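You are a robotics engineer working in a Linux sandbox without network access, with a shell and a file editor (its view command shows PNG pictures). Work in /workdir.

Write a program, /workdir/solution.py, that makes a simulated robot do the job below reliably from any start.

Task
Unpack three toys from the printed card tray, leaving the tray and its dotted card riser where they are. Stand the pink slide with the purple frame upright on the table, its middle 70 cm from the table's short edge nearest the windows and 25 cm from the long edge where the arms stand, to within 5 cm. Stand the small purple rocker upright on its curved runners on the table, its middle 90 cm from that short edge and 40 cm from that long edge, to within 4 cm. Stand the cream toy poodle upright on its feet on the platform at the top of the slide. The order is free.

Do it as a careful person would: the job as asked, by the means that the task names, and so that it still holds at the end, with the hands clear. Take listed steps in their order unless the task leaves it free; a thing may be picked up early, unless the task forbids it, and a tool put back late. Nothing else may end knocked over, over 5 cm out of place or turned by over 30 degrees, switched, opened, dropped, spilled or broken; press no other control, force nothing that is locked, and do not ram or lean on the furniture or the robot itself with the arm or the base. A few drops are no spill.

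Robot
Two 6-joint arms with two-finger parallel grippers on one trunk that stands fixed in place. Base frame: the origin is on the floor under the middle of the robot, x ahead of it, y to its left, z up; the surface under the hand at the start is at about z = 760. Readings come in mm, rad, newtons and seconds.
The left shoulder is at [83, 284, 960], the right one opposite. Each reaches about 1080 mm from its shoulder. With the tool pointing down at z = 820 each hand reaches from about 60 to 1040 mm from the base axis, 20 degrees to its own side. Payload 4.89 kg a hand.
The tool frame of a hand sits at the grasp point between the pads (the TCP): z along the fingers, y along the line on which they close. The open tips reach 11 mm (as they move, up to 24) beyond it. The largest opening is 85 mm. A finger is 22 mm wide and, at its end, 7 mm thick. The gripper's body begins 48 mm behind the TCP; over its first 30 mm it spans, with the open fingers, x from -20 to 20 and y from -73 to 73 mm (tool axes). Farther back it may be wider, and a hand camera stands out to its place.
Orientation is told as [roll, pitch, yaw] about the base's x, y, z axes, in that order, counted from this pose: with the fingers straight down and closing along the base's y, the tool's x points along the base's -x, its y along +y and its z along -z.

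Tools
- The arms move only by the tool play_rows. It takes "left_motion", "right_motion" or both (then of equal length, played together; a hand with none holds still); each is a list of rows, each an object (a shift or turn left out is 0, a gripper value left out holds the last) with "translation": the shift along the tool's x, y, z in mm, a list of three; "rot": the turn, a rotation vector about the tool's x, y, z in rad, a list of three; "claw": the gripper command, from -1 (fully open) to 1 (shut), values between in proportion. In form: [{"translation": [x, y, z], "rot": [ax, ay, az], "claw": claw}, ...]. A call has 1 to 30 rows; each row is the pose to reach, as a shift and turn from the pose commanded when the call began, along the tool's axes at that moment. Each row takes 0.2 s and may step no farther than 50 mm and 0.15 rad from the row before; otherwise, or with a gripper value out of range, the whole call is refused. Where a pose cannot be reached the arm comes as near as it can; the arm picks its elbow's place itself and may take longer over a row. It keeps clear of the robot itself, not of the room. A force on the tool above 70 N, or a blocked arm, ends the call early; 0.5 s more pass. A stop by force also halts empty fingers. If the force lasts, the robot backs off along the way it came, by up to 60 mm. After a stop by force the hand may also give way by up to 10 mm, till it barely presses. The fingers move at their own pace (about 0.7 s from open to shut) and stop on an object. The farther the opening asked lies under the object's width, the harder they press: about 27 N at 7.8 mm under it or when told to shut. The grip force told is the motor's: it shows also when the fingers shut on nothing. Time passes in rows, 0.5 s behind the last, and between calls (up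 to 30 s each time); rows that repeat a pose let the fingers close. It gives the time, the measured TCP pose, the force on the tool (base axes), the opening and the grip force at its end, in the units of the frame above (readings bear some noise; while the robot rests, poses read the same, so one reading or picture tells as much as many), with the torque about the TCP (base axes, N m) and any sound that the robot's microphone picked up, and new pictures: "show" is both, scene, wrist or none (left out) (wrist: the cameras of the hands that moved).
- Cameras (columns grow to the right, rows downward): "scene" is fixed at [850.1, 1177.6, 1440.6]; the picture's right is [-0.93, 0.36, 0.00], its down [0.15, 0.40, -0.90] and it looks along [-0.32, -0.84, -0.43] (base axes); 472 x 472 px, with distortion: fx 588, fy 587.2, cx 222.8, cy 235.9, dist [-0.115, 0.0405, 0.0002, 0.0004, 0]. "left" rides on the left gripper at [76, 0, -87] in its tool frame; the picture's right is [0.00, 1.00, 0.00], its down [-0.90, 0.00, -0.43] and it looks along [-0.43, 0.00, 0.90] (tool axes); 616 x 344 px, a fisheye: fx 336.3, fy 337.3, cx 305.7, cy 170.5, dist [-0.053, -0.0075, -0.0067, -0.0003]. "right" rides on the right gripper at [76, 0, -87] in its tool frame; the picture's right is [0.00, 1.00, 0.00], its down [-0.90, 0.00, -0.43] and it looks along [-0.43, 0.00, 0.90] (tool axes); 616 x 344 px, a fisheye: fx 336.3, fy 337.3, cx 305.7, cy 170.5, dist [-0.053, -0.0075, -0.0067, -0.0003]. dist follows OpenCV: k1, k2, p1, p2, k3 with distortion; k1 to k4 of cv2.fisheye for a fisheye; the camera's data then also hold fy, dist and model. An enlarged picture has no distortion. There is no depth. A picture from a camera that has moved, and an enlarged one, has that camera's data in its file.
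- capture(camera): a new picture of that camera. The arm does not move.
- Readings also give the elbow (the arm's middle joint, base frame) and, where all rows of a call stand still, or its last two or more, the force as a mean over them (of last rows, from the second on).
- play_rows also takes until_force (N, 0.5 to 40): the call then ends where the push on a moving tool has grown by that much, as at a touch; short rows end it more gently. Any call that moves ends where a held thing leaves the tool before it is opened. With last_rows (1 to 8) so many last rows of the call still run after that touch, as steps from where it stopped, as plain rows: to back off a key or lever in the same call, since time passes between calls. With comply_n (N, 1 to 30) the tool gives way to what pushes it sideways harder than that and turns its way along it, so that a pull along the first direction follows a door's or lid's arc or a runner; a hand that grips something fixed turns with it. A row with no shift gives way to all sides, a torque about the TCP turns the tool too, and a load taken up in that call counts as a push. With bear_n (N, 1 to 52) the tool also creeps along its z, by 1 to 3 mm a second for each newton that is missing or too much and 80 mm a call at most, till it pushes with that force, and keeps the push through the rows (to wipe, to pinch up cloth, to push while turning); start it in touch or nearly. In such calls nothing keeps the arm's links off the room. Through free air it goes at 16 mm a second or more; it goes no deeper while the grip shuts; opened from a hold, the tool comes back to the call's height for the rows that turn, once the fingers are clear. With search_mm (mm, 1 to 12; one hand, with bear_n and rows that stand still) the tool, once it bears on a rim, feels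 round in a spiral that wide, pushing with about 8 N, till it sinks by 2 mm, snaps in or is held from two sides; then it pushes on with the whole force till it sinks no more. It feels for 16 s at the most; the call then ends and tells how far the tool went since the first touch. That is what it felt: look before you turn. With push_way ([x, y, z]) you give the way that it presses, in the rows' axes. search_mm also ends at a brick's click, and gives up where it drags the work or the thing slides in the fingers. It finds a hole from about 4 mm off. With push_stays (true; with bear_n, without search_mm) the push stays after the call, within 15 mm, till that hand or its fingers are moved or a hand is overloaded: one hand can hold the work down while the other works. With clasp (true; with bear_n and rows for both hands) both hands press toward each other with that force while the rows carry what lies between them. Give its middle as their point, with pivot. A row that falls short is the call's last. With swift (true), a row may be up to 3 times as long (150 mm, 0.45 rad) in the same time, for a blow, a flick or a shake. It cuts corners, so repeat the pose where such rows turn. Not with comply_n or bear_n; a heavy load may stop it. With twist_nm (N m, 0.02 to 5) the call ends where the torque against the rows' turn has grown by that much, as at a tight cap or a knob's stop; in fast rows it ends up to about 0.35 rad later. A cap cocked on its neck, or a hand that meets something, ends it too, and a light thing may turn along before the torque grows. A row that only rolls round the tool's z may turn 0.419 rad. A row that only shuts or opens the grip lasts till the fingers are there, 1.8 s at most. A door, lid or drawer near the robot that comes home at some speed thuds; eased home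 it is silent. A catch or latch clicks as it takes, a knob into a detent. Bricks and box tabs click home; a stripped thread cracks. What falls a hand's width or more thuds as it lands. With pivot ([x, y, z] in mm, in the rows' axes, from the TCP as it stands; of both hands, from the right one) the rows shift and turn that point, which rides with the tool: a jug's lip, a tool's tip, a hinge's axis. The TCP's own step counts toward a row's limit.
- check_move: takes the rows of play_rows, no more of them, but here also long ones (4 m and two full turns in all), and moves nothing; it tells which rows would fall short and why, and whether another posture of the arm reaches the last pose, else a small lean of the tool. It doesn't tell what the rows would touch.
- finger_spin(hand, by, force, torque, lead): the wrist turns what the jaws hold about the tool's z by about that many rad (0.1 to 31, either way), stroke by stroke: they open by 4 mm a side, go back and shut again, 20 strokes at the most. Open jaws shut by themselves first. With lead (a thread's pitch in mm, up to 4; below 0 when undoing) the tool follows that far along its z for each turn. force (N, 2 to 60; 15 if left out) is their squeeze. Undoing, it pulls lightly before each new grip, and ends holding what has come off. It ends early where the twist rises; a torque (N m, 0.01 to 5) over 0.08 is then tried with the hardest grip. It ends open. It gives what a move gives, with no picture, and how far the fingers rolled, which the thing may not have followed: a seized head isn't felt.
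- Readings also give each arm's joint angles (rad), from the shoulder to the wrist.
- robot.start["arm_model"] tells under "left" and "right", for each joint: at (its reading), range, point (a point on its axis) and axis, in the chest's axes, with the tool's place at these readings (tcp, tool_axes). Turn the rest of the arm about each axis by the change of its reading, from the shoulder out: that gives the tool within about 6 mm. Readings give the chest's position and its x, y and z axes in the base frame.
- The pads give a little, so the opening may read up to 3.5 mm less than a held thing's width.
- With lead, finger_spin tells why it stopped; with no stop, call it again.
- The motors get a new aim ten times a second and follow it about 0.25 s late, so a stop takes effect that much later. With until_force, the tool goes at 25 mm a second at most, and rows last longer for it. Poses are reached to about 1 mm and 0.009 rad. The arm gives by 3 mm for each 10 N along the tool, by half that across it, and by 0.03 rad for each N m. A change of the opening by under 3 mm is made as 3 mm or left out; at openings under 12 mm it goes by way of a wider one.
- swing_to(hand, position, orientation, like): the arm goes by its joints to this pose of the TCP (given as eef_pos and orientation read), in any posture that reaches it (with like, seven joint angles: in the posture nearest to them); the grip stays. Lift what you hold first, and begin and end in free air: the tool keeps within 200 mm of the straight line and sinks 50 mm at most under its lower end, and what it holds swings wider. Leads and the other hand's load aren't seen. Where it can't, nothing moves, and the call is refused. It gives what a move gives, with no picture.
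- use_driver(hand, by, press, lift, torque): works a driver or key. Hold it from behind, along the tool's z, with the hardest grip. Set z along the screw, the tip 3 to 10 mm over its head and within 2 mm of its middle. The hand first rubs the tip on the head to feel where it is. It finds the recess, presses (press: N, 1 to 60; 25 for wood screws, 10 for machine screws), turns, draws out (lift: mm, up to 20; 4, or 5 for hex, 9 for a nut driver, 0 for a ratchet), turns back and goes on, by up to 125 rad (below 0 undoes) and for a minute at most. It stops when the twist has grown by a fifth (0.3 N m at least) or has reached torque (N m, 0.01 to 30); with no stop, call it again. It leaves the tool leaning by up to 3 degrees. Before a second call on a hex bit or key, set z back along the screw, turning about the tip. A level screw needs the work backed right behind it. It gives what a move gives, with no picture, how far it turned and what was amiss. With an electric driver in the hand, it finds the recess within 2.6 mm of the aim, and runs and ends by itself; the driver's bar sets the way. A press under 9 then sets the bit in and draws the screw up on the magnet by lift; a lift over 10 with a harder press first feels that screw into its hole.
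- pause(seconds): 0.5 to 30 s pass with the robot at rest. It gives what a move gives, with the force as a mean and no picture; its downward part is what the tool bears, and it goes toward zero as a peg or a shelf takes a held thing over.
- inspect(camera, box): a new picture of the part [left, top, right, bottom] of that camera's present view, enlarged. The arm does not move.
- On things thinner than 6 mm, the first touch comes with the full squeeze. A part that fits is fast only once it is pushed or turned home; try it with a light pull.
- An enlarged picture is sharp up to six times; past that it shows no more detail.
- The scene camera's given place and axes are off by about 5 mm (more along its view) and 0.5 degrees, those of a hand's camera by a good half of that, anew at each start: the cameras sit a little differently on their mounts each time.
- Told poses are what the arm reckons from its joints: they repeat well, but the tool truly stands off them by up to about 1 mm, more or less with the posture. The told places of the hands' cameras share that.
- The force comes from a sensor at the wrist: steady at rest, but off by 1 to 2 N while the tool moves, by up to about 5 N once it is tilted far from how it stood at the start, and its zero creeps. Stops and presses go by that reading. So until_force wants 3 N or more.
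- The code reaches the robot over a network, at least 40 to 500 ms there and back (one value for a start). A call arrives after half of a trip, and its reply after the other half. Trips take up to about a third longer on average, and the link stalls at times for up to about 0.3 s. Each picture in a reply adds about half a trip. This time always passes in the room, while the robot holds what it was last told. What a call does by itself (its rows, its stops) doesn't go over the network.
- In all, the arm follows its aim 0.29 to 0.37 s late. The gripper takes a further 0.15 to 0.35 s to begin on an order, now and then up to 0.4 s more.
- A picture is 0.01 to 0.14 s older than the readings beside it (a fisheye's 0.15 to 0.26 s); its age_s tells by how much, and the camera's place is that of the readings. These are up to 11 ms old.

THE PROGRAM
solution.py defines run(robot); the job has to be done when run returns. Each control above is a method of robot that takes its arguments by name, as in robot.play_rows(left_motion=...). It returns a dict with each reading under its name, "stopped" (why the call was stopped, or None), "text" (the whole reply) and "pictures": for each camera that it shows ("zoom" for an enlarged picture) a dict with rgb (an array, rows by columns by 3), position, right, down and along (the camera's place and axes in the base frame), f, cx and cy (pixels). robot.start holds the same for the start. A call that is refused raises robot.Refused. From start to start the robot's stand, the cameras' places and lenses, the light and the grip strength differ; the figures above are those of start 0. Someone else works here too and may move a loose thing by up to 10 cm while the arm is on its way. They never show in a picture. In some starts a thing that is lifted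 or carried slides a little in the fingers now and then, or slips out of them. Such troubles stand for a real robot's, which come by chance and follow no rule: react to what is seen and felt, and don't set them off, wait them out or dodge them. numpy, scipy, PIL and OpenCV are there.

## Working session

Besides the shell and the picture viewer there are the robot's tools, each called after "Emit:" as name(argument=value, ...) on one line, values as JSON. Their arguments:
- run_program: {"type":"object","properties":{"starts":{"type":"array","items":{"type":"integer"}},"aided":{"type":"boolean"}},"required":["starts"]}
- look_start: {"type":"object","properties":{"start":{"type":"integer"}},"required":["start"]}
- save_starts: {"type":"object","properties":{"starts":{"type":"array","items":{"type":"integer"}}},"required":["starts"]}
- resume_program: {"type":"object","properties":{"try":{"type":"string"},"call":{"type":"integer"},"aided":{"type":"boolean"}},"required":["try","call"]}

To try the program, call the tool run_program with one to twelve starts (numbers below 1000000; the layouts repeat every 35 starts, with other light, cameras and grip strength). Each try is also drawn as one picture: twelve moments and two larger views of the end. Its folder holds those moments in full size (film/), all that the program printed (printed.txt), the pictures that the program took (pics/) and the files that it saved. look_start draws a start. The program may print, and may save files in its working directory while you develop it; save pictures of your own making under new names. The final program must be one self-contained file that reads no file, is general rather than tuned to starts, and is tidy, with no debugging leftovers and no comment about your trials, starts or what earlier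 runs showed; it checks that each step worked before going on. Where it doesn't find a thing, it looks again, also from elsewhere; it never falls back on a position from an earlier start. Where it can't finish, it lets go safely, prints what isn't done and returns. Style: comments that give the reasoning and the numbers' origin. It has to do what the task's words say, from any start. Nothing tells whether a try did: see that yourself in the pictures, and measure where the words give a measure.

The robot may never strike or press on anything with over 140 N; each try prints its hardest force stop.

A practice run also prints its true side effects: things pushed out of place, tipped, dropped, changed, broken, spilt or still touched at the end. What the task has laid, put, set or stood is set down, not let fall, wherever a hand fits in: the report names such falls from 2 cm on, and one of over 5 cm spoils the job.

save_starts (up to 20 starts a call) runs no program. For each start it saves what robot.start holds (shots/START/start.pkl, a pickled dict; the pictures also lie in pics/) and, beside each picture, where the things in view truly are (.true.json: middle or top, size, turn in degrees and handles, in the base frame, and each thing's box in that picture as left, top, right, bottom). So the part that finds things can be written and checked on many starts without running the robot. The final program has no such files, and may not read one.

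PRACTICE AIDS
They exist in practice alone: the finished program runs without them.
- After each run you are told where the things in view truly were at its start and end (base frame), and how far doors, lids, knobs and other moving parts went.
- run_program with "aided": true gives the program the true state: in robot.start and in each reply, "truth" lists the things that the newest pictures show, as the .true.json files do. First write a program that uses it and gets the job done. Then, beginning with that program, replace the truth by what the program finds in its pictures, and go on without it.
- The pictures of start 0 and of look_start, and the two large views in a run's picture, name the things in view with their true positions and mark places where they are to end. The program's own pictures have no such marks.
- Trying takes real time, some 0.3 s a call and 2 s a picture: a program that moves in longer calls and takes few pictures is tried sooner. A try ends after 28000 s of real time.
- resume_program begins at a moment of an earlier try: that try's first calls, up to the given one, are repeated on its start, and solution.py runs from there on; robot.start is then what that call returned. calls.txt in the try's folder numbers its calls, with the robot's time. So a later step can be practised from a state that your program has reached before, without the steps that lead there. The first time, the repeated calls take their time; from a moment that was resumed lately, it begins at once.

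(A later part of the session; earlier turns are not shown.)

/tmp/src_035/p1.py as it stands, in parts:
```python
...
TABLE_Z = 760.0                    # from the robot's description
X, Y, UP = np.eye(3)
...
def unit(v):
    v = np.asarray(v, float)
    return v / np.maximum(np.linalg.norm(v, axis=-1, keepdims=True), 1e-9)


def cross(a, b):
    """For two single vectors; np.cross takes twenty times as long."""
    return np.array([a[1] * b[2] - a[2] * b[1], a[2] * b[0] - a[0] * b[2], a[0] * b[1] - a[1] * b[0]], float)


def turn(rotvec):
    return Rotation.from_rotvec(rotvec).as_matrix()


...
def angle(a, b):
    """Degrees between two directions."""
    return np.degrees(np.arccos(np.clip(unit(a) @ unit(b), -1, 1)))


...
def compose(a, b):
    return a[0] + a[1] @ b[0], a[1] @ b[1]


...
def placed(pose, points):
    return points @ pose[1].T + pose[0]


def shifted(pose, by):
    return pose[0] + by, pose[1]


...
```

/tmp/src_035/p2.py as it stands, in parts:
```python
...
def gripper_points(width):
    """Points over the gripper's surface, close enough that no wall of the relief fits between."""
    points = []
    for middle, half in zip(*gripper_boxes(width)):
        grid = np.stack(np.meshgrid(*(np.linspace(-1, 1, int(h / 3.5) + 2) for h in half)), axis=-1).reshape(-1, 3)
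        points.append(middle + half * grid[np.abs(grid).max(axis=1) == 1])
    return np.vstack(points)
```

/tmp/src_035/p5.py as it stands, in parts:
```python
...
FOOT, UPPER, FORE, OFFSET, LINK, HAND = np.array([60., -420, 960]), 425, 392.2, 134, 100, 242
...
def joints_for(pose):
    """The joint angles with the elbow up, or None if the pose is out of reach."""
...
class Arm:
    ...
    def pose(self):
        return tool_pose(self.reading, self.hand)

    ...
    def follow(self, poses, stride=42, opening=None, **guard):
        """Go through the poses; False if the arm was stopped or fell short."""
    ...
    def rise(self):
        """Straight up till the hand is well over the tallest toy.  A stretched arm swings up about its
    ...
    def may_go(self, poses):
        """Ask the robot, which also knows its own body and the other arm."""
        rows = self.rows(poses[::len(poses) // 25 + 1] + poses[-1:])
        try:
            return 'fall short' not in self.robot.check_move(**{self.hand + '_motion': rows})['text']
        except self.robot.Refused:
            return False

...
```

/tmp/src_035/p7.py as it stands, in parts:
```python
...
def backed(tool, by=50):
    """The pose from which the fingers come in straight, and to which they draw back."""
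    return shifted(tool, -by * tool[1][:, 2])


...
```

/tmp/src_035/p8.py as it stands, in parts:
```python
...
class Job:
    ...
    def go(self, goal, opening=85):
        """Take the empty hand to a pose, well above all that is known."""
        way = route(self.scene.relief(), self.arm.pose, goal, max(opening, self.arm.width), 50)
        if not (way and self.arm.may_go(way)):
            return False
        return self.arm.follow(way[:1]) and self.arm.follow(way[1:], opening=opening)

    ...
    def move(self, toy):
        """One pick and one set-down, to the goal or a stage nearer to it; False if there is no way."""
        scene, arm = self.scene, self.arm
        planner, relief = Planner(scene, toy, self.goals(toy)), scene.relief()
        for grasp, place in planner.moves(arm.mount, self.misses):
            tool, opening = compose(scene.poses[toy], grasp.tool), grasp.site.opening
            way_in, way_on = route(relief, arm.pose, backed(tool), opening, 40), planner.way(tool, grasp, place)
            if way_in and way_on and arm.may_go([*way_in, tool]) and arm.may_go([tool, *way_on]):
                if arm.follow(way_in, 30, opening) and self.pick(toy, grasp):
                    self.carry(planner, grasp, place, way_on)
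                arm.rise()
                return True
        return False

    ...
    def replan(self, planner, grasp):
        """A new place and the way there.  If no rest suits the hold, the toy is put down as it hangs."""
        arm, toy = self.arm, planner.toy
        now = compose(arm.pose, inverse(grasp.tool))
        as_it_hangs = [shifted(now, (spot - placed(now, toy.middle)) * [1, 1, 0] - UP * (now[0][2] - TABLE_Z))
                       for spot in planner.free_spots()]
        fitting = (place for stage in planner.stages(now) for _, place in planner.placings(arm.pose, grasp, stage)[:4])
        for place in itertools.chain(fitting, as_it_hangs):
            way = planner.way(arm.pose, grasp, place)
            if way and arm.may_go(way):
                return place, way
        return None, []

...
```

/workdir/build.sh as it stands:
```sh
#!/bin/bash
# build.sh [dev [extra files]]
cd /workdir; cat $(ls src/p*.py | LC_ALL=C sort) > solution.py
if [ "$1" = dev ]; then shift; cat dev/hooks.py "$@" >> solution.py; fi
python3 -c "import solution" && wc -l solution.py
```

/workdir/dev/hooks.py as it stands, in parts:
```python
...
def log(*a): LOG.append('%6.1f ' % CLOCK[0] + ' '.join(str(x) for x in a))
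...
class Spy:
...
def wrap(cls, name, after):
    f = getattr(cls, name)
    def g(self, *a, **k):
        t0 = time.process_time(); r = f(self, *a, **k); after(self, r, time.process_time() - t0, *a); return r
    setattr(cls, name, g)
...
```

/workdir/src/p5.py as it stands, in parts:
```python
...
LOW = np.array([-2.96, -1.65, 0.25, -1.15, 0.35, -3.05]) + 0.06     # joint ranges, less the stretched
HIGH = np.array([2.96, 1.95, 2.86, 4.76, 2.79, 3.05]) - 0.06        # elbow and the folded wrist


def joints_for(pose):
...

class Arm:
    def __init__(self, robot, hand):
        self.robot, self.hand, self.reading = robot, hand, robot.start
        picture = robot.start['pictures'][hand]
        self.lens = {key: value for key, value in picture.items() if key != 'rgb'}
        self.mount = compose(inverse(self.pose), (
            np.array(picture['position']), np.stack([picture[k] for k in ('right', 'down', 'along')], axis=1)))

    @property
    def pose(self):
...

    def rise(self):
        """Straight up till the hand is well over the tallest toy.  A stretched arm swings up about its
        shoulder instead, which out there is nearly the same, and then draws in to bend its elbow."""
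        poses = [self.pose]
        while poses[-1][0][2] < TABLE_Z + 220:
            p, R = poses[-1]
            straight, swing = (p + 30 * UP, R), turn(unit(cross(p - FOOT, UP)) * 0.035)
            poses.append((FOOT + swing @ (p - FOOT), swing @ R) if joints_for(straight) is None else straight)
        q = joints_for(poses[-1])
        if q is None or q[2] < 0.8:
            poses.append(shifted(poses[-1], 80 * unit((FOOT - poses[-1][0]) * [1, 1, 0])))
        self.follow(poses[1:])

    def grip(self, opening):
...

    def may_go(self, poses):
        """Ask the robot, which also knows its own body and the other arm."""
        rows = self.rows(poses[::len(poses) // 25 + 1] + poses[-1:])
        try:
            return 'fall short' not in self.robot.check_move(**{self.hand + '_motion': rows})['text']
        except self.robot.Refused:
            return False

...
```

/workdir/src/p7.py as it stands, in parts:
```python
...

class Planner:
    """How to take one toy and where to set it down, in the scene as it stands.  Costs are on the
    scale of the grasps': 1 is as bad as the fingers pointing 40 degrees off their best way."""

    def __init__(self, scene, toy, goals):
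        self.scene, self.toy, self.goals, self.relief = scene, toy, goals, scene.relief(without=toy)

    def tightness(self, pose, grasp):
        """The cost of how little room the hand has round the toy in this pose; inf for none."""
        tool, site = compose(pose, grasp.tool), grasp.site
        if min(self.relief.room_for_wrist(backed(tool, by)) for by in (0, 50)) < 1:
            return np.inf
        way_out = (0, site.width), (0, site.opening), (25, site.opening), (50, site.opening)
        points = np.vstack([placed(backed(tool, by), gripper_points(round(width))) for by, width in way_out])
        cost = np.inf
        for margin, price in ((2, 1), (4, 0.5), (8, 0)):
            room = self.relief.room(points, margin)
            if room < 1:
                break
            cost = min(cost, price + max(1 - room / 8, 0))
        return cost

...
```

```bash
cd /workdir && cat runs/036_start529/log.txt | cut -c1-900
```

```text
   0.0 [ 484.9 -228.5  817.9] [[-0.4  0.7  0.6]
 [ 0.3  0.7 -0.6]
 [-0.9 -0.  -0.5]] [0.578, 0.675, 0.0, 2.318, 3.335, 2.588, 1.171] [279.0, -269.0, 1292.0] [[ 331.  -243.1  904.2]
 [ 257.8 -130.8  904.2]
 [ 336.7  -79.3  937.7]]
   0.0    check: fall short: row 4, 5, 6, 7, 8, 9, 10, 11 (row 4: the arm would meet the robot's body; short by 6.0 mm and 0.0 
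   0.0 back right hand would fall short: row 4, 5, 6, 7, 8, 9, 10, 11 (row 4: the arm would meet the robot's body; short by 6.0 mm and 0.0 rad; no clear posture reaches the last pose from here; it does with the tool turned by [-0.087, 0.087, -0.227] rad about the base axes)
   0.0    check: fall short: row 7, 8, 9, 10, 11, 12, 13, 14, 15, 16, 17, 18, 19, 20, 21, 22, 23, 24 (row 7: the arm would meet
   0.0 up right hand would fall short: row 7, 8, 9, 10, 11, 12, 13, 14, 15, 16, 17, 18, 19, 20, 21, 22, 23, 24 (row 7: the arm would meet the robot's body; short by 4.0 mm and 0.0 rad; no clear posture reaches the last pose from here; it does with the tool turned by [-0.087, 0.087, -0.227] rad about the base axes)
   0.0 fwd every row is in reach
   0.0 tilt every row is in reach
   0.0 tiltup every row is in reach
   0.0 side [1. 0. 0.] every row is in reach
   0.0    check: fall short: row 3, 4, 5, 6, 7, 8, 9, 10, 11, 12, 13, 14 (row 3: the arm would meet the robot's body; short by 
   0.0 side [-1. -0. -0.] right hand would fall short: row 3, 4, 5, 6, 7, 8, 9, 10, 11, 12, 13, 14 (row 3: the arm would meet the robot's body; short by 14.0 mm and 0.0 rad; another posture of the arm reaches the last pose)
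   0.0    check: fall short: row 2, 3, 4, 5, 6, 7, 8, 9, 10, 11, 12, 13, 14 (row 2: the arm would meet the robot's body; short 
   0.0 side [0. 1. 0.] right hand would fall short: row 2, 3, 4, 5, 6, 7, 8, 9, 10, 11, 12, 13, 14 (row 2: the arm would meet the robot's body; short by 12.0 mm and 0.0 rad; another posture of the arm reaches the last pose)
   0.0 side [-0. -1. -0.] every row is in reach
   0.0 end cpu 1
```

```bash
cd /workdir/dev && cat sub.py && python3 - <<'EOF'
from sub import *
import glob
p5 = glob.glob('/workdir/src/p5*.py')[0]; p8 = '/workdir/src/p8.py'; p7 = glob.glob('/workdir/src/p7*.py')[0]
def rep(f, a, b):
    s = open(f).read(); assert s.count(a) == 1, (s.count(a), a); open(f, 'w').write(s.replace(a, b))
rep(p5, '''    def rise(self):
        """Straight up till the hand is well over the tallest toy.  A stretched arm swings up about its
        shoulder instead, which out there is nearly the same, and then draws in to bend its elbow."""
        poses = [self.pose]
        while poses[-1][0][2] < TABLE_Z + 220:
            p, R = poses[-1]
            straight, swing = (p + 30 * UP, R), turn(unit(cross(p - FOOT, UP)) * 0.035)
            poses.append((FOOT + swing @ (p - FOOT), swing @ R) if joints_for(straight) is None else straight)
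        q = joints_for(poses[-1])
        if q is None or q[2] < 0.8:
            poses.append(shifted(poses[-1], 80 * unit((FOOT - poses[-1][0]) * [1, 1, 0])))
        self.follow(poses[1:])
''', '''    def rise(self):
        self.follow(way_up(self.pose)[1:])

    def unfold(self):
        """Turn a slanting hand's fingers down, rising if it is low.  With the wrist folded, the hand
        is so near the forearm that most other ways are barred."""
        p, R = self.pose
        slant = angle(R[:, 2], -UP)
        down = turn(unit(cross(R[:, 2], -UP)) * np.radians(slant)) @ R
        return slant > 40 and self.follow([(np.r_[p[:2], max(p[2], CLEAR_Z)], down)])
''')
rep(p5, '''class Arm:
    def __init__''', '''def way_up(pose):
    """Straight up from a pose.  A stretched arm swings up about its shoulder instead, which out
    there is nearly the same, and then draws in to bend its elbow."""
    poses = [pose]
    while poses[-1][0][2] < CLEAR_Z:
        p, R = poses[-1]
        straight, swing = (p + 30 * UP, R), turn(unit(cross(p - FOOT, UP)) * 0.035)
        poses.append((FOOT + swing @ (p - FOOT), swing @ R) if joints_for(straight) is None else straight)
    q = joints_for(poses[-1])
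    if q is None or q[2] < 0.8:
        poses.append(shifted(poses[-1], 80 * unit((FOOT - poses[-1][0]) * [1, 1, 0])))
    return poses


class Arm:
    def __init__''')
rep(p5, '''        # elbow and the folded wrist
''', '''        # elbow and the folded wrist
CLEAR_Z = TABLE_Z + 220                                             # the TCP is well over the tallest toy
''')
rep(p5, '''    def may_go(self, poses):
        """Ask the robot, which also knows its own body and the other arm."""
        rows = self.rows(poses[::len(poses) // 25 + 1] + poses[-1:])
''', '''    def may_go(self, poses, beyond=()):
        """Ask the robot, which also knows its own body and the other arm.  Of the poses it is told
        25 at most, which leaves room in one call for a few beyond them."""
        rows = self.rows([*poses[::len(poses) // 25 + 1], poses[-1], *beyond])
''')
rep(p7, '''class Planner:
''', '''def way_out(place, grasp):
    """Where the hand sets a toy down, draws back, and has risen."""
    tool = compose(place, grasp.tool)
    return tool, backed(tool), way_up(backed(tool))[-1]


class Planner:
''')
rep(p7, '''        way_out = (0, site.width), (0, site.opening), (25, site.opening), (50, site.opening)
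        points = np.vstack([placed(backed(tool, by), gripper_points(round(width))) for by, width in way_out])
''', '''        release = (0, site.width), (0, site.opening), (25, site.opening), (50, site.opening)
        points = np.vstack([placed(backed(tool, by), gripper_points(round(width))) for by, width in release])
''')
rep(p8, '''        if not (way and self.arm.may_go(way)):
            return False
''', '''        if not (way and self.arm.may_go(way)):
            return self.arm.unfold() and self.go(goal, opening)
''')
rep(p8, '''arm.may_go([*way_in, tool]) and arm.may_go([tool, *way_on]):''', '''arm.may_go(way_in, [tool]) and arm.may_go([tool, *way_on], way_out(place, grasp)):''')
rep(p8, '''            if way and arm.may_go(way):
                return place, way''', '''            if way and arm.may_go(way, way_out(place, grasp)):
                return place, way''')
EOF
cd /workdir; grep -n "def unit" -A4 src/p1*.py; ./build.sh dev; awk 'length>120' src/p*.py
```

```text
def sub(p,a,b):
    p=p if p.startswith('/') else '/workdir/src/'+p; s=open(p).read(); assert s.count(a)==1,(p,a,s.count(a)); open(p,'w').write(s.replace(a,b))
def between(p,a,b,new):
    p=p if p.startswith('/') else '/workdir/src/'+p; s=open(p).read(); i=s.index(a); j=s.index(b,i) if b else len(s); open(p,'w').write(s[:i]+new+s[j:])
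33:def unit(v):
34-    v = np.asarray(v, float)
35-    return v / np.maximum(np.linalg.norm(v, axis=-1, keepdims=True), 1e-9)
36-
37-
1716 solution.py
```

Emit:
resume_program(try="035_start529", call=205)

```text
start 529: the program crashed; ended at 363 s after 0 calls; force stops 0; side effects: none; picture: runs/037_start529/film.png
truly, at the start (base frame, mm): toy rocker middle [310.0, 120.0, 809.0], turned 72.0 degrees; marble table centre top [730.0, 110.0, 760.0], turned 90.0 degrees; toy slide middle [438.0, 148.0, 794.0], turned 72.0 degrees; marble table window end top [650.0, -430.0, 760.0], turned 90.0 degrees; toy poodle middle [328.0, 186.0, 811.0], turned -80.0 degrees; slide platform top [440.0, 211.0, 794.0], turned 72.0 degrees; tray side flap middle [500.0, 500.0, 792.0], turned to 41.0 degrees (shut 0.0, open 85.0); cut plastic tie middle [473.0, 409.0, 765.0], turned 90.0 degrees; cut plastic tie middle [479.0, 374.0, 765.0], turned 90.0 degrees; cut plastic tie middle [493.0, 440.0, 765.0], turned 90.0 degrees; cut plastic tie middle [468.0, 347.0, 765.0], turned 90.0 degrees; tray corner tab middle [364.0, 524.0, 817.0], turned to 30.0 degrees (shut 0.0, open 85.0); tray front tab middle [623.0, 452.0, 774.0], turned to 38.0 degrees (shut 0.0, open 85.0); cut plastic tie middle [399.0, 420.0, 765.0], turned 90.0 degrees; printed card tray middle [427.0, 253.0, 808.0], turned 72.0 degrees; tray front flap middle [563.0, 219.0, 771.0], turned to 14.0 degrees (shut 0.0, open 85.0)
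truly, at the end (base frame, mm): toy rocker middle [310.0, 120.0, 809.0], turned 72.0 degrees; marble table centre top [730.0, 110.0, 760.0], turned 90.0 degrees; toy slide middle [549.0, -201.0, 829.0], turned -135.0 degrees; marble table window end top [650.0, -430.0, 760.0], turned 90.0 degrees; toy poodle middle [328.0, 186.0, 811.0], turned -80.0 degrees; slide platform top [507.0, -243.0, 847.0], turned -135.0 degrees; blue dress doll head middle [673.0, -400.0, 774.0], turned to 0.9 degrees (shut 0.0, open 50.0); blue dress doll left arm middle [709.0, -384.0, 769.0], turned to -18.9 degrees (shut 0.0, open 170.0); blue dress doll left hair lock end middle [713.0, -380.0, 763.0], turned to -0.0 degrees (shut 0.0, open 130.0); blue dress doll middle [710.0, -400.0, 773.0], turned 90.0 degrees; blue dress doll left leg middle [747.0, -392.0, 784.0], turned to 37.0 degrees (shut 0.0, open 90.0); blue dress doll right hair lock end middle [715.0, -434.0, 763.0], turned to 0.0 degrees (shut 0.0, open 130.0); blue dress doll right leg middle [746.0, -408.0, 785.0], turned to 39.0 degrees (shut 0.0, open 90.0); twist tie middle [550.0, -550.0, 765.0], turned 90.0 degrees; dotted card riser middle [306.0, 153.0, 777.0], turned 72.0 degrees; doll blanket middle [861.0, -407.0, 761.0], its own corners [[925.0, -477.0, 761.0], [919.0, -339.0, 761.0], [801.0, -339.0, 761.0], [807.0, -477.0, 762.0]], 100% lying open
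truly, parts that move: tray side flap turns from 0 (shut) to 85 (open) degrees: 41 at the start, 41 to 41 on the way, 41 at the end; tray corner tab turns from 0 (shut) to 85 (open) degrees: 30 at the start, 30 to 30 on the way, 30 at the end; tray front tab turns from 0 (shut) to 85 (open) degrees: 38 at the start, 38 to 38 on the way, 38 at the end; tray front flap turns from 0 (shut) to 85 (open) degrees: 14 at the start, 14 to 14 on the way, 14 at the end; blue dress doll head turns from 0 (shut) to 50 (open) degrees: 0.9 at the start, 0.9 to 0.9 on the way, 0.9 at the end; blue dress doll left arm turns from 0 (shut) to 170 (open) degrees: -18.9 at the start, -18.9 to -18.9 on the way, -18.9 at the end; blue dress doll left hair lock end turns from 0 (shut) to 130 (open) degrees: -0 at the start, -0 to -0 on the way, -0 at the end; blue dress doll left leg turns from 0 (shut) to 90 (open) degrees: 37 at the start, 37 to 37 on the way, 37 at the end
Traceback (most recent call last):
  File "solution.py", line 1712, in run
    try: _run(Spy(robot))
         ~~~~^^^^^^^^^^^^
  File "solution.py", line 1641, in run
    job = Job(robot)
  File "solution.py", line 1709, in init
    def init(s, robot): _init(s, robot); JOB.append(s)
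                        ~~~~~^^^^^^^^^^
  File "solution.py", line 1341, in __init__
    self.robot, self.arm, self.scene = robot, Arm(robot, 'right'), Scene()
                                              ~~~^^^^^^^^^^^^^^^^
  File "solution.py", line 766, in __init__
    picture = robot.start['pictures'][hand]
              ~~~~~~~~~~~~~~~~~~~~~~~^^^^^^
KeyError: 'right'

Traceback (most recent call last):
  File "solution.py", line 1716, in run
    pickle.dump(dict(views=VIEWS, calls=CALLS, clutter=JOB[0].scene.clutter), open('rec.pkl', 'wb'))
                                                       ~~~^^^
IndexError: list index out of range
```

```bash
cd /workdir && cat > dev/shim.py <<'EOF'

_spy = Spy.__init__
def spy(s, robot):
    _spy(s, robot); s.start = dict(robot.start); s.start['pictures'] = {**robot.capture(camera='right')['pictures'], **robot.capture(camera='left')['pictures']}
Spy.__init__ = spy
wrap(Arm, 'unfold', lambda s, r, dt: log('UNFOLD', r, s.pose[0]))
EOF
./build.sh dev dev/shim.py
```

```text
1722 solution.py
```

Emit:
resume_program(try="035_start529", call=205)

```text
start 529: the program ran to its end; ended at 866 s after 271 calls; force stops 0; side effects: none; picture: runs/038_start529/film.png
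truly, at the start (base frame, mm): toy rocker middle [310.0, 120.0, 809.0], turned 72.0 degrees; marble table centre top [730.0, 110.0, 760.0], turned 90.0 degrees; toy slide middle [438.0, 148.0, 794.0], turned 72.0 degrees; marble table window end top [650.0, -430.0, 760.0], turned 90.0 degrees; toy poodle middle [328.0, 186.0, 811.0], turned -80.0 degrees; slide platform top [440.0, 211.0, 794.0], turned 72.0 degrees; tray side flap middle [500.0, 500.0, 792.0], turned to 41.0 degrees (shut 0.0, open 85.0); cut plastic tie middle [473.0, 409.0, 765.0], turned 90.0 degrees; cut plastic tie middle [479.0, 374.0, 765.0], turned 90.0 degrees; cut plastic tie middle [493.0, 440.0, 765.0], turned 90.0 degrees; cut plastic tie middle [468.0, 347.0, 765.0], turned 90.0 degrees; tray corner tab middle [364.0, 524.0, 817.0], turned to 30.0 degrees (shut 0.0, open 85.0); tray front tab middle [623.0, 452.0, 774.0], turned to 38.0 degrees (shut 0.0, open 85.0); cut plastic tie middle [399.0, 420.0, 765.0], turned 90.0 degrees; printed card tray middle [427.0, 253.0, 808.0], turned 72.0 degrees; tray front flap middle [563.0, 219.0, 771.0], turned to 14.0 degrees (shut 0.0, open 85.0)
truly, at the end (base frame, mm): toy rocker middle [696.0, 2.0, 783.0], turned 46.0 degrees; marble table centre top [730.0, 110.0, 760.0], turned 90.0 degrees; toy slide middle [554.0, -195.0, 829.0], turned -139.0 degrees; marble table window end top [650.0, -430.0, 760.0], turned 90.0 degrees; toy poodle middle [507.0, -235.0, 865.0], turned -127.0 degrees; slide platform top [508.0, -235.0, 847.0], turned -139.0 degrees; blue dress doll head middle [673.0, -400.0, 774.0], turned to 0.9 degrees (shut 0.0, open 50.0); blue dress doll left hair lock middle [693.0, -386.0, 762.0], turned to 0.0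 degrees (shut 0.0, open 80.0); blue dress doll left arm middle [709.0, -384.0, 769.0], turned to -18.9 degrees (shut 0.0, open 170.0); blue dress doll middle [710.0, -400.0, 773.0], turned 90.0 degrees; blue dress doll left hair lock end middle [713.0, -380.0, 763.0], turned to -0.0 degrees (shut 0.0, open 130.0); blue dress doll right hair lock middle [693.0, -420.0, 762.0], turned to -0.0 degrees (shut 0.0, open 80.0); blue dress doll right arm middle [709.0, -416.0, 769.0], turned to -18.7 degrees (shut 0.0, open 170.0); blue dress doll left leg middle [747.0, -392.0, 784.0], turned to 37.0 degrees (shut 0.0, open 90.0); blue dress doll right leg middle [746.0, -408.0, 785.0], turned to 39.0 degrees (shut 0.0, open 90.0); blue dress doll right hair lock end middle [715.0, -434.0, 763.0], turned to 0.0 degrees (shut 0.0, open 130.0)
truly, parts that move: tray side flap turns from 0 (shut) to 85 (open) degrees: 41 at the start, 41 to 41 on the way, 41 at the end; tray corner tab turns from 0 (shut) to 85 (open) degrees: 30 at the start, 30 to 30 on the way, 30 at the end; tray front tab turns from 0 (shut) to 85 (open) degrees: 38 at the start, 38 to 38 on the way, 38 at the end; tray front flap turns from 0 (shut) to 85 (open) degrees: 14 at the start, 14 to 14 on the way, 14 at the end; blue dress doll head turns from 0 (shut) to 50 (open) degrees: 0.9 at the start, 0.9 to 0.9 on the way, 0.9 at the end; blue dress doll left arm turns from 0 (shut) to 170 (open) degrees: -18.9 at the start, -18.9 to -18.9 on the way, -18.9 at the end; blue dress doll left hair lock end turns from 0 (shut) to 130 (open) degrees: -0 at the start, -0 to -0 on the way, -0 at the end; blue dress doll left leg turns from 0 (shut) to 90 (open) degrees: 37 at the start, 37 to 37 on the way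, 37 at the end
All three toys stand where they should.
```

```bash
cd /workdir; echo "wrap(Arm, 'unfold', lambda s, r, dt: r and log('UNFOLD', s.pose[0]))" > /tmp/x.txt; sed -i "/^wrap(Job, 'go'/r /tmp/x.txt" dev/hooks.py; sed -i "/^wrap(Arm, 'unfold'/d" dev/shim.py; ./build.sh dev
```

```text
1717 solution.py
```

Emit:
run_program(starts=[529,600,601,602,603,604,605,606,607,608,609,610])

```text
start 529: the program ran to its end; ended at 502 s after 260 calls; force stops 0; side effects: none; picture: runs/039_start529/film.png
truly, at the start (base frame, mm): toy rocker middle [310.0, 120.0, 809.0], turned 72.0 degrees; marble table centre top [730.0, 110.0, 760.0], turned 90.0 degrees; toy slide middle [438.0, 148.0, 794.0], turned 72.0 degrees; marble table window end top [650.0, -430.0, 760.0], turned 90.0 degrees; toy poodle middle [328.0, 186.0, 811.0], turned -80.0 degrees; slide platform top [440.0, 211.0, 794.0], turned 72.0 degrees; tray side flap middle [500.0, 500.0, 792.0], turned to 41.0 degrees (shut 0.0, open 85.0); cut plastic tie middle [473.0, 409.0, 765.0], turned 90.0 degrees; cut plastic tie middle [479.0, 374.0, 765.0], turned 90.0 degrees; cut plastic tie middle [493.0, 440.0, 765.0], turned 90.0 degrees; cut plastic tie middle [468.0, 347.0, 765.0], turned 90.0 degrees; tray corner tab middle [364.0, 524.0, 817.0], turned to 30.0 degrees (shut 0.0, open 85.0); tray front tab middle [623.0, 452.0, 774.0], turned to 38.0 degrees (shut 0.0, open 85.0); cut plastic tie middle [399.0, 420.0, 765.0], turned 90.0 degrees; printed card tray middle [427.0, 253.0, 808.0], turned 72.0 degrees; tray front flap middle [563.0, 219.0, 771.0], turned to 14.0 degrees (shut 0.0, open 85.0)
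truly, at the end (base frame, mm): toy rocker middle [695.0, 1.0, 783.0], turned 30.0 degrees; marble table centre top [730.0, 110.0, 760.0], turned 90.0 degrees; toy slide middle [551.0, -232.0, 829.0], turned 117.0 degrees; marble table window end top [650.0, -430.0, 760.0], turned 90.0 degrees; toy poodle middle [522.0, -179.0, 865.0], turned -47.0 degrees; slide platform top [523.0, -179.0, 847.0], turned 117.0 degrees; blue dress doll head middle [673.0, -400.0, 774.0], turned to 0.9 degrees (shut 0.0, open 50.0); blue dress doll left hair lock middle [693.0, -386.0, 762.0], turned to 0.0 degrees (shut 0.0, open 80.0); blue dress doll left arm middle [709.0, -384.0, 769.0], turned to -18.9 degrees (shut 0.0, open 170.0); blue dress doll left hair lock end middle [713.0, -380.0, 763.0], turned to -0.0 degrees (shut 0.0, open 130.0); blue dress doll middle [710.0, -400.0, 773.0], turned 90.0 degrees; blue dress doll left leg middle [747.0, -392.0, 784.0], turned to 37.0 degrees (shut 0.0, open 90.0); blue dress doll right hair lock middle [693.0, -420.0, 762.0], turned to -0.0 degrees (shut 0.0, open 80.0); blue dress doll right arm middle [709.0, -416.0, 769.0], turned to -18.7 degrees (shut 0.0, open 170.0); blue dress doll right leg middle [746.0, -408.0, 785.0], turned to 39.0 degrees (shut 0.0, open 90.0); blue dress doll right hair lock end middle [715.0, -434.0, 763.0], turned to 0.0 degrees (shut 0.0, open 130.0)
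truly, parts that move: tray side flap turns from 0 (shut) to 85 (open) degrees: 41 at the start, 41 to 41.1 on the way, 41.1 at the end; tray corner tab turns from 0 (shut) to 85 (open) degrees: 30 at the start, 30 to 30 on the way, 30 at the end; tray front tab turns from 0 (shut) to 85 (open) degrees: 38 at the start, 38 to 38 on the way, 38 at the end; tray front flap turns from 0 (shut) to 85 (open) degrees: 14 at the start, 14 to 14 on the way, 14 at the end; blue dress doll head turns from 0 (shut) to 50 (open) degrees: 0.9 at the start, 0.9 to 0.9 on the way, 0.9 at the end; blue dress doll right hair lock end turns from 0 (shut) to 130 (open) degrees: 0 at the start, 0 to 0 on the way, 0 at the end; blue dress doll right arm turns from 0 (shut) to 170 (open) degrees: -18.7 at the start, -18.7 to -18.7 on the way, -18.7 at the end; blue dress doll right leg turns from 0 (shut) to 90 (open) degrees: 39 at the start, 39 to 39 on the way, 39 at the end
All three toys stand where they should.

start 600: the program ran to its end; ended at 525 s after 313 calls; force stops 0; side effects: none; picture: runs/039_start600/film.png
truly, at the start (base frame, mm): toy rocker middle [260.0, 120.0, 809.0], turned 72.0 degrees; marble table centre top [680.0, 110.0, 760.0], turned 90.0 degrees; toy slide middle [388.0, 148.0, 794.0], turned 72.0 degrees; marble table window end top [600.0, -430.0, 760.0], turned 90.0 degrees; toy poodle middle [278.0, 186.0, 811.0], turned -80.0 degrees; slide platform top [390.0, 211.0, 794.0], turned 72.0 degrees; cut plastic tie middle [511.0, 371.0, 765.0], turned 90.0 degrees; tray front tab middle [573.0, 452.0, 774.0], turned to 38.0 degrees (shut 0.0, open 85.0); tray front flap middle [513.0, 219.0, 771.0], turned to 14.0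 degrees (shut 0.0, open 85.0); cut plastic tie middle [429.0, 374.0, 765.0], turned 90.0 degrees; cut plastic tie middle [418.0, 347.0, 765.0], turned 90.0 degrees; tray side flap middle [450.0, 500.0, 792.0], turned to 41.0 degrees (shut 0.0, open 85.0); cut plastic tie middle [423.0, 409.0, 765.0], turned 90.0 degrees; cut plastic tie middle [443.0, 440.0, 765.0], turned 90.0 degrees; big doll head middle [746.0, 372.0, 775.0], turned to -0.0 degrees (shut 0.0, open 50.0); printed card tray middle [377.0, 253.0, 808.0], turned 72.0 degrees
truly, at the end (base frame, mm): toy rocker middle [650.0, -2.0, 783.0], turned 60.0 degrees; marble table centre top [680.0, 110.0, 760.0], turned 90.0 degrees; toy slide middle [498.0, -204.0, 829.0], turned -46.0 degrees; marble table window end top [600.0, -430.0, 760.0], turned 90.0 degrees; toy poodle middle [540.0, -245.0, 865.0], turned -48.0 degrees; slide platform top [540.0, -247.0, 847.0], turned -46.0 degrees; blue dress doll head middle [623.0, -400.0, 774.0], turned to 0.9 degrees (shut 0.0, open 50.0); blue dress doll left arm middle [659.0, -384.0, 769.0], turned to -18.9 degrees (shut 0.0, open 170.0); blue dress doll left hair lock middle [643.0, -386.0, 762.0], turned to 0.0 degrees (shut 0.0, open 80.0); blue dress doll middle [660.0, -400.0, 773.0], turned 90.0 degrees; blue dress doll left leg middle [697.0, -392.0, 784.0], turned to 37.0 degrees (shut 0.0, open 90.0); blue dress doll left hair lock end middle [663.0, -380.0, 763.0], turned to -0.0 degrees (shut 0.0, open 130.0); blue dress doll right leg middle [696.0, -408.0, 785.0], turned to 39.0 degrees (shut 0.0, open 90.0); blue dress doll right arm middle [659.0, -416.0, 769.0], turned to -18.7 degrees (shut 0.0, open 170.0); blue dress doll right hair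 lock middle [643.0, -420.0, 762.0], turned to -0.0 degrees (shut 0.0, open 80.0); blue dress doll right hair lock end middle [665.0, -434.0, 763.0], turned to 0.0 degrees (shut 0.0, open 130.0)
truly, parts that move: tray front tab turns from 0 (shut) to 85 (open) degrees: 38 at the start, 38 to 38 on the way, 38 at the end; tray front flap turns from 0 (shut) to 85 (open) degrees: 14 at the start, 14 to 14 on the way, 14 at the end; tray side flap turns from 0 (shut) to 85 (open) degrees: 41 at the start, 41 to 41 on the way, 41 at the end; big doll head turns from 0 (shut) to 50 (open) degrees: -0 at the start, -0 to -0 on the way, -0 at the end; tray corner tab turns from 0 (shut) to 85 (open) degrees: 30 at the start, 30 to 30 on the way, 30 at the end; blue dress doll head turns from 0 (shut) to 50 (open) degrees: 0.9 at the start, 0.9 to 0.9 on the way, 0.9 at the end; surface spray bottle trigger turns from 0 (shut) to 20 (open) degrees: -0 at the start, -0 to -0 on the way, -0 at the end; blue dress doll right leg turns from 0 (shut) to 90 (open) degrees: 39 at the start, 39 to 39 on the way, 39 at the end
All three toys stand where they should.

start 601: the program ran to its end; ended at 470 s after 255 calls; force stops 0; side effects: none; picture: runs/039_start601/film.png
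truly, at the start (base frame, mm): toy rocker middle [260.0, 70.0, 809.0], turned 72.0 degrees; marble table centre top [680.0, 60.0, 760.0], turned 90.0 degrees; toy slide middle [388.0, 98.0, 794.0], turned 72.0 degrees; marble table window end top [600.0, -480.0, 760.0], turned 90.0 degrees; toy poodle middle [278.0, 136.0, 811.0], turned -80.0 degrees; slide platform top [390.0, 161.0, 794.0], turned 72.0 degrees; cut plastic tie middle [429.0, 324.0, 765.0], turned 90.0 degrees; cut plastic tie middle [418.0, 297.0, 765.0], turned 90.0 degrees; tray side flap middle [450.0, 450.0, 792.0], turned to 41.0 degrees (shut 0.0, open 85.0); cut plastic tie middle [423.0, 359.0, 765.0], turned 90.0 degrees; tray front flap middle [513.0, 169.0, 771.0], turned to 14.0 degrees (shut 0.0, open 85.0); cut plastic tie middle [443.0, 390.0, 765.0], turned 90.0 degrees; tray front tab middle [573.0, 402.0, 774.0], turned to 38.0 degrees (shut 0.0, open 85.0); printed card tray middle [377.0, 203.0, 808.0], turned 72.0 degrees; cut plastic tie middle [349.0, 370.0, 765.0], turned 90.0 degrees; tray corner tab middle [314.0, 474.0, 817.0], turned to 30.0 degrees (shut 0.0, open 85.0)
truly, at the end (base frame, mm): toy rocker middle [640.0, -51.0, 783.0], turned 61.0 degrees; marble table centre top [680.0, 60.0, 760.0], turned 90.0 degrees; toy slide middle [492.0, -253.0, 829.0], turned 46.0 degrees; marble table window end top [600.0, -480.0, 760.0], turned 90.0 degrees; toy poodle middle [536.0, -206.0, 865.0], turned -134.0 degrees; slide platform top [534.0, -210.0, 847.0], turned 46.0 degrees; blue dress doll head middle [623.0, -450.0, 774.0], turned to 0.9 degrees (shut 0.0, open 50.0); blue dress doll left arm middle [659.0, -434.0, 769.0], turned to -18.9 degrees (shut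 0.0, open 170.0); blue dress doll left hair lock middle [643.0, -436.0, 762.0], turned to 0.0 degrees (shut 0.0, open 80.0); blue dress doll left hair lock end middle [663.0, -430.0, 763.0], turned to -0.0 degrees (shut 0.0, open 130.0); blue dress doll left leg middle [697.0, -442.0, 784.0], turned to 37.0 degrees (shut 0.0, open 90.0); blue dress doll middle [660.0, -450.0, 773.0], turned 90.0 degrees; blue dress doll right leg middle [696.0, -458.0, 785.0], turned to 39.0 degrees (shut 0.0, open 90.0); blue dress doll right arm middle [659.0, -466.0, 769.0], turned to -18.7 degrees (shut 0.0, open 170.0); blue dress doll right hair lock middle [643.0, -470.0, 762.0], turned to -0.0 degrees (shut 0.0, open 80.0); blue dress doll right hair lock end middle [665.0, -484.0, 763.0], turned to 0.0 degrees (shut 0.0, open 130.0)
truly, parts that move: tray side flap turns from 0 (shut) to 85 (open) degrees: 41 at the start, 41 to 41.1 on the way, 41.1 at the end; tray front flap turns from 0 (shut) to 85 (open) degrees: 14 at the start, 14 to 14 on the way, 14 at the end; tray front tab turns from 0 (shut) to 85 (open) degrees: 38 at the start, 38 to 38 on the way, 38 at the end; tray corner tab turns from 0 (shut) to 85 (open) degrees: 30 at the start, 30 to 30 on the way, 30 at the end; blue dress doll head turns from 0 (shut) to 50 (open) degrees: 0.9 at the start, 0.9 to 0.9 on the way, 0.9 at the end; blue dress doll left arm turns from 0 (shut) to 170 (open) degrees: -18.9 at the start, -18.9 to -18.9 on the way, -18.9 at the end; blue dress doll left hair lock end turns from 0 (shut) to 130 (open) degrees: -0 at the start, -0 to -0 on the way, -0 at the end; blue dress doll left leg turns from 0 (shut) to 90 (open) degrees: 37 at the start, 37 to 37 on the way, 37 at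 the end
All three toys stand where they should.

start 602: the program ran to its end; ended at 528 s after 258 calls; force stops 0; side effects: none; picture: runs/039_start602/film.png
truly, at the start (base frame, mm): toy rocker middle [310.0, 70.0, 809.0], turned 72.0 degrees; marble table centre top [730.0, 60.0, 760.0], turned 90.0 degrees; toy slide middle [438.0, 98.0, 794.0], turned 72.0 degrees; marble table window end top [650.0, -480.0, 760.0], turned 90.0 degrees; toy poodle middle [328.0, 136.0, 811.0], turned -80.0 degrees; slide platform top [440.0, 161.0, 794.0], turned 72.0 degrees; tray front tab middle [623.0, 402.0, 774.0], turned to 38.0 degrees (shut 0.0, open 85.0); tray side flap middle [500.0, 450.0, 792.0], turned to 41.0 degrees (shut 0.0, open 85.0); cut plastic tie middle [479.0, 324.0, 765.0], turned 90.0 degrees; tray front flap middle [563.0, 169.0, 771.0], turned to 14.0 degrees (shut 0.0, open 85.0); cut plastic tie middle [468.0, 297.0, 765.0], turned 90.0 degrees; cut plastic tie middle [473.0, 359.0, 765.0], turned 90.0 degrees; cut plastic tie middle [493.0, 390.0, 765.0], turned 90.0 degrees; blue dress doll head middle [673.0, -450.0, 774.0], turned to 0.9 degrees (shut 0.0, open 50.0); big doll head middle [796.0, 322.0, 775.0], turned to -0.0 degrees (shut 0.0, open 50.0); blue dress doll left arm middle [709.0, -434.0, 769.0], turned to -18.9 degrees (shut 0.0, open 170.0)
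truly, at the end (base frame, mm): toy rocker middle [699.0, -49.0, 783.0], turned 61.0 degrees; marble table centre top [730.0, 60.0, 760.0], turned 90.0 degrees; toy slide middle [548.0, -253.0, 829.0], turned 45.0 degrees; marble table window end top [650.0, -480.0, 760.0], turned 90.0 degrees; toy poodle middle [592.0, -210.0, 865.0], turned -137.0 degrees; slide platform top [591.0, -210.0, 847.0], turned 45.0 degrees; blue dress doll head middle [673.0, -450.0, 774.0], turned to 0.9 degrees (shut 0.0, open 50.0); blue dress doll left arm middle [709.0, -434.0, 769.0], turned to -18.9 degrees (shut 0.0, open 170.0); blue dress doll left hair lock middle [693.0, -436.0, 762.0], turned to 0.0 degrees (shut 0.0, open 80.0); blue dress doll left hair lock end middle [713.0, -430.0, 763.0], turned to -0.0 degrees (shut 0.0, open 130.0); blue dress doll left leg middle [747.0, -442.0, 784.0], turned to 37.0 degrees (shut 0.0, open 90.0); blue dress doll middle [710.0, -450.0, 773.0], turned 90.0 degrees; blue dress doll right leg middle [746.0, -458.0, 785.0], turned to 39.0 degrees (shut 0.0, open 90.0); blue dress doll right arm middle [709.0, -466.0, 769.0], turned to -18.7 degrees (shut 0.0, open 170.0); blue dress doll right hair lock middle [693.0, -470.0, 762.0], turned to -0.0 degrees (shut 0.0, open 80.0); blue dress doll right hair lock end middle [715.0, -484.0, 763.0], turned to 0.0 degrees (shut 0.0, open 130.0)
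truly, parts that move: tray front tab turns from 0 (shut) to 85 (open) degrees: 38 at the start, 38 to 38 on the way, 38 at the end; tray side flap turns from 0 (shut) to 85 (open) degrees: 41 at the start, 41 to 41.1 on the way, 41.1 at the end; tray front flap turns from 0 (shut) to 85 (open) degrees: 14 at the start, 14 to 14 on the way, 14 at the end; blue dress doll head turns from 0 (shut) to 50 (open) degrees: 0.9 at the start, 0.9 to 0.9 on the way, 0.9 at the end; big doll head turns from 0 (shut) to 50 (open) degrees: -0 at the start, -0 to -0 on the way, -0 at the end; blue dress doll left arm turns from 0 (shut) to 170 (open) degrees: -18.9 at the start, -18.9 to -18.9 on the way, -18.9 at the end; blue dress doll left hair lock turns from 0 (shut) to 80 (open) degrees: 0 at the start, 0 to 0 on the way, 0 at the end; blue dress doll left hair lock end turns from 0 (shut) to 130 (open) degrees: -0 at the start, -0 to -0 on the way, -0 at the end
All three toys stand where they should.

start 603: the program ran to its end; ended at 493 s after 265 calls; force stops 0; side effects: none; picture: runs/039_start603/film.png
truly, at the start (base frame, mm): toy rocker middle [360.0, 120.0, 809.0], turned 72.0 degrees; marble table centre top [780.0, 110.0, 760.0], turned 90.0 degrees; toy slide middle [488.0, 148.0, 794.0], turned 72.0 degrees; marble table window end top [700.0, -430.0, 760.0], turned 90.0 degrees; toy poodle middle [378.0, 187.0, 811.0], turned -80.0 degrees; slide platform top [490.0, 211.0, 794.0], turned 72.0 degrees; tray side flap middle [550.0, 501.0, 792.0], turned to 41.0 degrees (shut 0.0, open 85.0); tray front tab middle [673.0, 452.0, 774.0], turned to 38.0 degrees (shut 0.0, open 85.0); cut plastic tie middle [543.0, 440.0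, 765.0], turned 90.0 degrees; cut plastic tie middle [523.0, 410.0, 765.0], turned 90.0 degrees; cut plastic tie middle [529.0, 375.0, 765.0], turned 90.0 degrees; cut plastic tie middle [518.0, 347.0, 765.0], turned 90.0 degrees; tray corner tab middle [414.0, 524.0, 817.0], turned to 30.0 degrees (shut 0.0, open 85.0); cut plastic tie middle [449.0, 420.0, 765.0], turned 90.0 degrees; tray front flap middle [613.0, 219.0, 771.0], turned to 14.0 degrees (shut 0.0, open 85.0); printed card tray middle [476.0, 253.0, 808.0], turned 72.0 degrees
truly, at the end (base frame, mm): toy rocker middle [748.0, -2.0, 783.0], turned 45.0 degrees; marble table centre top [780.0, 110.0, 760.0], turned 90.0 degrees; toy slide middle [594.0, -203.0, 829.0], turned -45.0 degrees; marble table window end top [700.0, -430.0, 760.0], turned 90.0 degrees; toy poodle middle [637.0, -246.0, 865.0], turned -43.0 degrees; slide platform top [637.0, -246.0, 847.0], turned -45.0 degrees; blue dress doll head middle [723.0, -400.0, 774.0], turned to 0.9 degrees (shut 0.0, open 50.0); blue dress doll left arm middle [759.0, -384.0, 769.0], turned to -18.9 degrees (shut 0.0, open 170.0); blue dress doll left hair lock middle [743.0, -386.0, 762.0], turned to 0.0 degrees (shut 0.0, open 80.0); blue dress doll middle [760.0, -400.0, 773.0], turned 90.0 degrees; blue dress doll left leg middle [797.0, -392.0, 784.0], turned to 37.0 degrees (shut 0.0, open 90.0); blue dress doll left hair lock end middle [763.0, -380.0, 763.0], turned to -0.0 degrees (shut 0.0, open 130.0); blue dress doll right leg middle [797.0, -408.0, 785.0], turned to 39.0 degrees (shut 0.0, open 90.0); blue dress doll right arm middle [759.0, -416.0, 769.0], turned to -18.7 degrees (shut 0.0, open 170.0); blue dress doll right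 hair lock middle [743.0, -420.0, 762.0], turned to -0.0 degrees (shut 0.0, open 80.0); blue dress doll right hair lock end middle [765.0, -433.0, 763.0], turned to 0.0 degrees (shut 0.0, open 130.0)
truly, parts that move: tray side flap turns from 0 (shut) to 85 (open) degrees: 41 at the start, 41 to 41.1 on the way, 41.1 at the end; tray front tab turns from 0 (shut) to 85 (open) degrees: 38 at the start, 38 to 38 on the way, 38 at the end; tray corner tab turns from 0 (shut) to 85 (open) degrees: 30 at the start, 30 to 30 on the way, 30 at the end; tray front flap turns from 0 (shut) to 85 (open) degrees: 14 at the start, 14 to 14 on the way, 14 at the end; blue dress doll head turns from 0 (shut) to 50 (open) degrees: 0.9 at the start, 0.9 to 0.9 on the way, 0.9 at the end; blue dress doll right hair lock end turns from 0 (shut) to 130 (open) degrees: 0 at the start, 0 to 0 on the way, 0 at the end; blue dress doll right hair lock turns from 0 (shut) to 80 (open) degrees: -0 at the start, -0 to -0 on the way, -0 at the end; blue dress doll right arm turns from 0 (shut) to 170 (open) degrees: -18.7 at the start, -18.7 to -18.7 on the way, -18.7 at the end
All three toys stand where they should.

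start 604: the program ran to its end; ended at 526 s after 259 calls; force stops 0; side effects: none; picture: runs/039_start604/film.png
truly, at the start (base frame, mm): toy rocker middle [310.0, 120.0, 809.0], turned 72.0 degrees; marble table centre top [730.0, 110.0, 760.0], turned 90.0 degrees; toy slide middle [438.0, 148.0, 794.0], turned 72.0 degrees; marble table window end top [650.0, -430.0, 760.0], turned 90.0 degrees; toy poodle middle [328.0, 186.0, 811.0], turned -80.0 degrees; slide platform top [440.0, 211.0, 794.0], turned 72.0 degrees; tray side flap middle [500.0, 500.0, 792.0], turned to 41.0 degrees (shut 0.0, open 85.0); tray corner tab middle [364.0, 524.0, 817.0], turned to 30.0 degrees (shut 0.0, open 85.0); cut plastic tie middle [473.0, 409.0, 765.0], turned 90.0 degrees; cut plastic tie middle [493.0, 440.0, 765.0], turned 90.0 degrees; cut plastic tie middle [479.0, 374.0, 765.0], turned 90.0 degrees; cut plastic tie middle [561.0, 371.0, 765.0], turned 90.0 degrees; cut plastic tie middle [468.0, 347.0, 765.0], turned 90.0 degrees; tray front tab middle [623.0, 452.0, 774.0], turned to 38.0 degrees (shut 0.0, open 85.0); cut plastic tie middle [399.0, 420.0, 765.0], turned 90.0 degrees; blue dress doll head middle [673.0, -400.0, 774.0], turned to 0.9 degrees (shut 0.0, open 50.0)
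truly, at the end (base frame, mm): toy rocker middle [697.0, 1.0, 783.0], turned 16.0 degrees; marble table centre top [730.0, 110.0, 760.0], turned 90.0 degrees; toy slide middle [545.0, -202.0, 829.0], turned 46.0 degrees; marble table window end top [650.0, -430.0, 760.0], turned 90.0 degrees; toy poodle middle [588.0, -158.0, 865.0], turned -135.0 degrees; slide platform top [587.0, -159.0, 847.0], turned 46.0 degrees; blue dress doll head middle [673.0, -400.0, 774.0], turned to 0.9 degrees (shut 0.0, open 50.0); blue dress doll left arm middle [709.0, -384.0, 769.0], turned to -18.9 degrees (shut 0.0, open 170.0); blue dress doll left hair lock middle [693.0, -386.0, 762.0], turned to 0.0 degrees (shut 0.0, open 80.0); blue dress doll left hair lock end middle [713.0, -380.0, 763.0], turned to -0.0 degrees (shut 0.0, open 130.0); blue dress doll left leg middle [747.0, -392.0, 784.0], turned to 37.0 degrees (shut 0.0, open 90.0); blue dress doll middle [710.0, -400.0, 773.0], turned 90.0 degrees; blue dress doll right leg middle [746.0, -408.0, 785.0], turned to 39.0 degrees (shut 0.0, open 90.0); blue dress doll right arm middle [709.0, -416.0, 769.0], turned to -18.7 degrees (shut 0.0, open 170.0); blue dress doll right hair lock middle [693.0, -420.0, 762.0], turned to -0.0 degrees (shut 0.0, open 80.0); blue dress doll right hair lock end middle [715.0, -434.0, 763.0], turned to 0.0 degrees (shut 0.0, open 130.0)
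truly, parts that move: tray side flap turns from 0 (shut) to 85 (open) degrees: 41 at the start, 41 to 41 on the way, 41 at the end; tray corner tab turns from 0 (shut) to 85 (open) degrees: 30 at the start, 30 to 30 on the way, 30 at the end; tray front tab turns from 0 (shut) to 85 (open) degrees: 38 at the start, 38 to 38 on the way, 38 at the end; blue dress doll head turns from 0 (shut) to 50 (open) degrees: 0.9 at the start, 0.9 to 0.9 on the way, 0.9 at the end; blue dress doll left arm turns from 0 (shut) to 170 (open) degrees: -18.9 at the start, -18.9 to -18.9 on the way, -18.9 at the end; blue dress doll left hair lock turns from 0 (shut) to 80 (open) degrees: 0 at the start, 0 to 0 on the way, 0 at the end; blue dress doll left hair lock end turns from 0 (shut) to 130 (open) degrees: -0 at the start, -0 to -0 on the way, -0 at the end; blue dress doll left leg turns from 0 (shut) to 90 (open) degrees: 37 at the start, 37 to 37 on the way, 37 at the end
All three toys stand where they should.

start 605: the program ran to its end; ended at 513 s after 259 calls; force stops 0; side effects: none; picture: runs/039_start605/film.png
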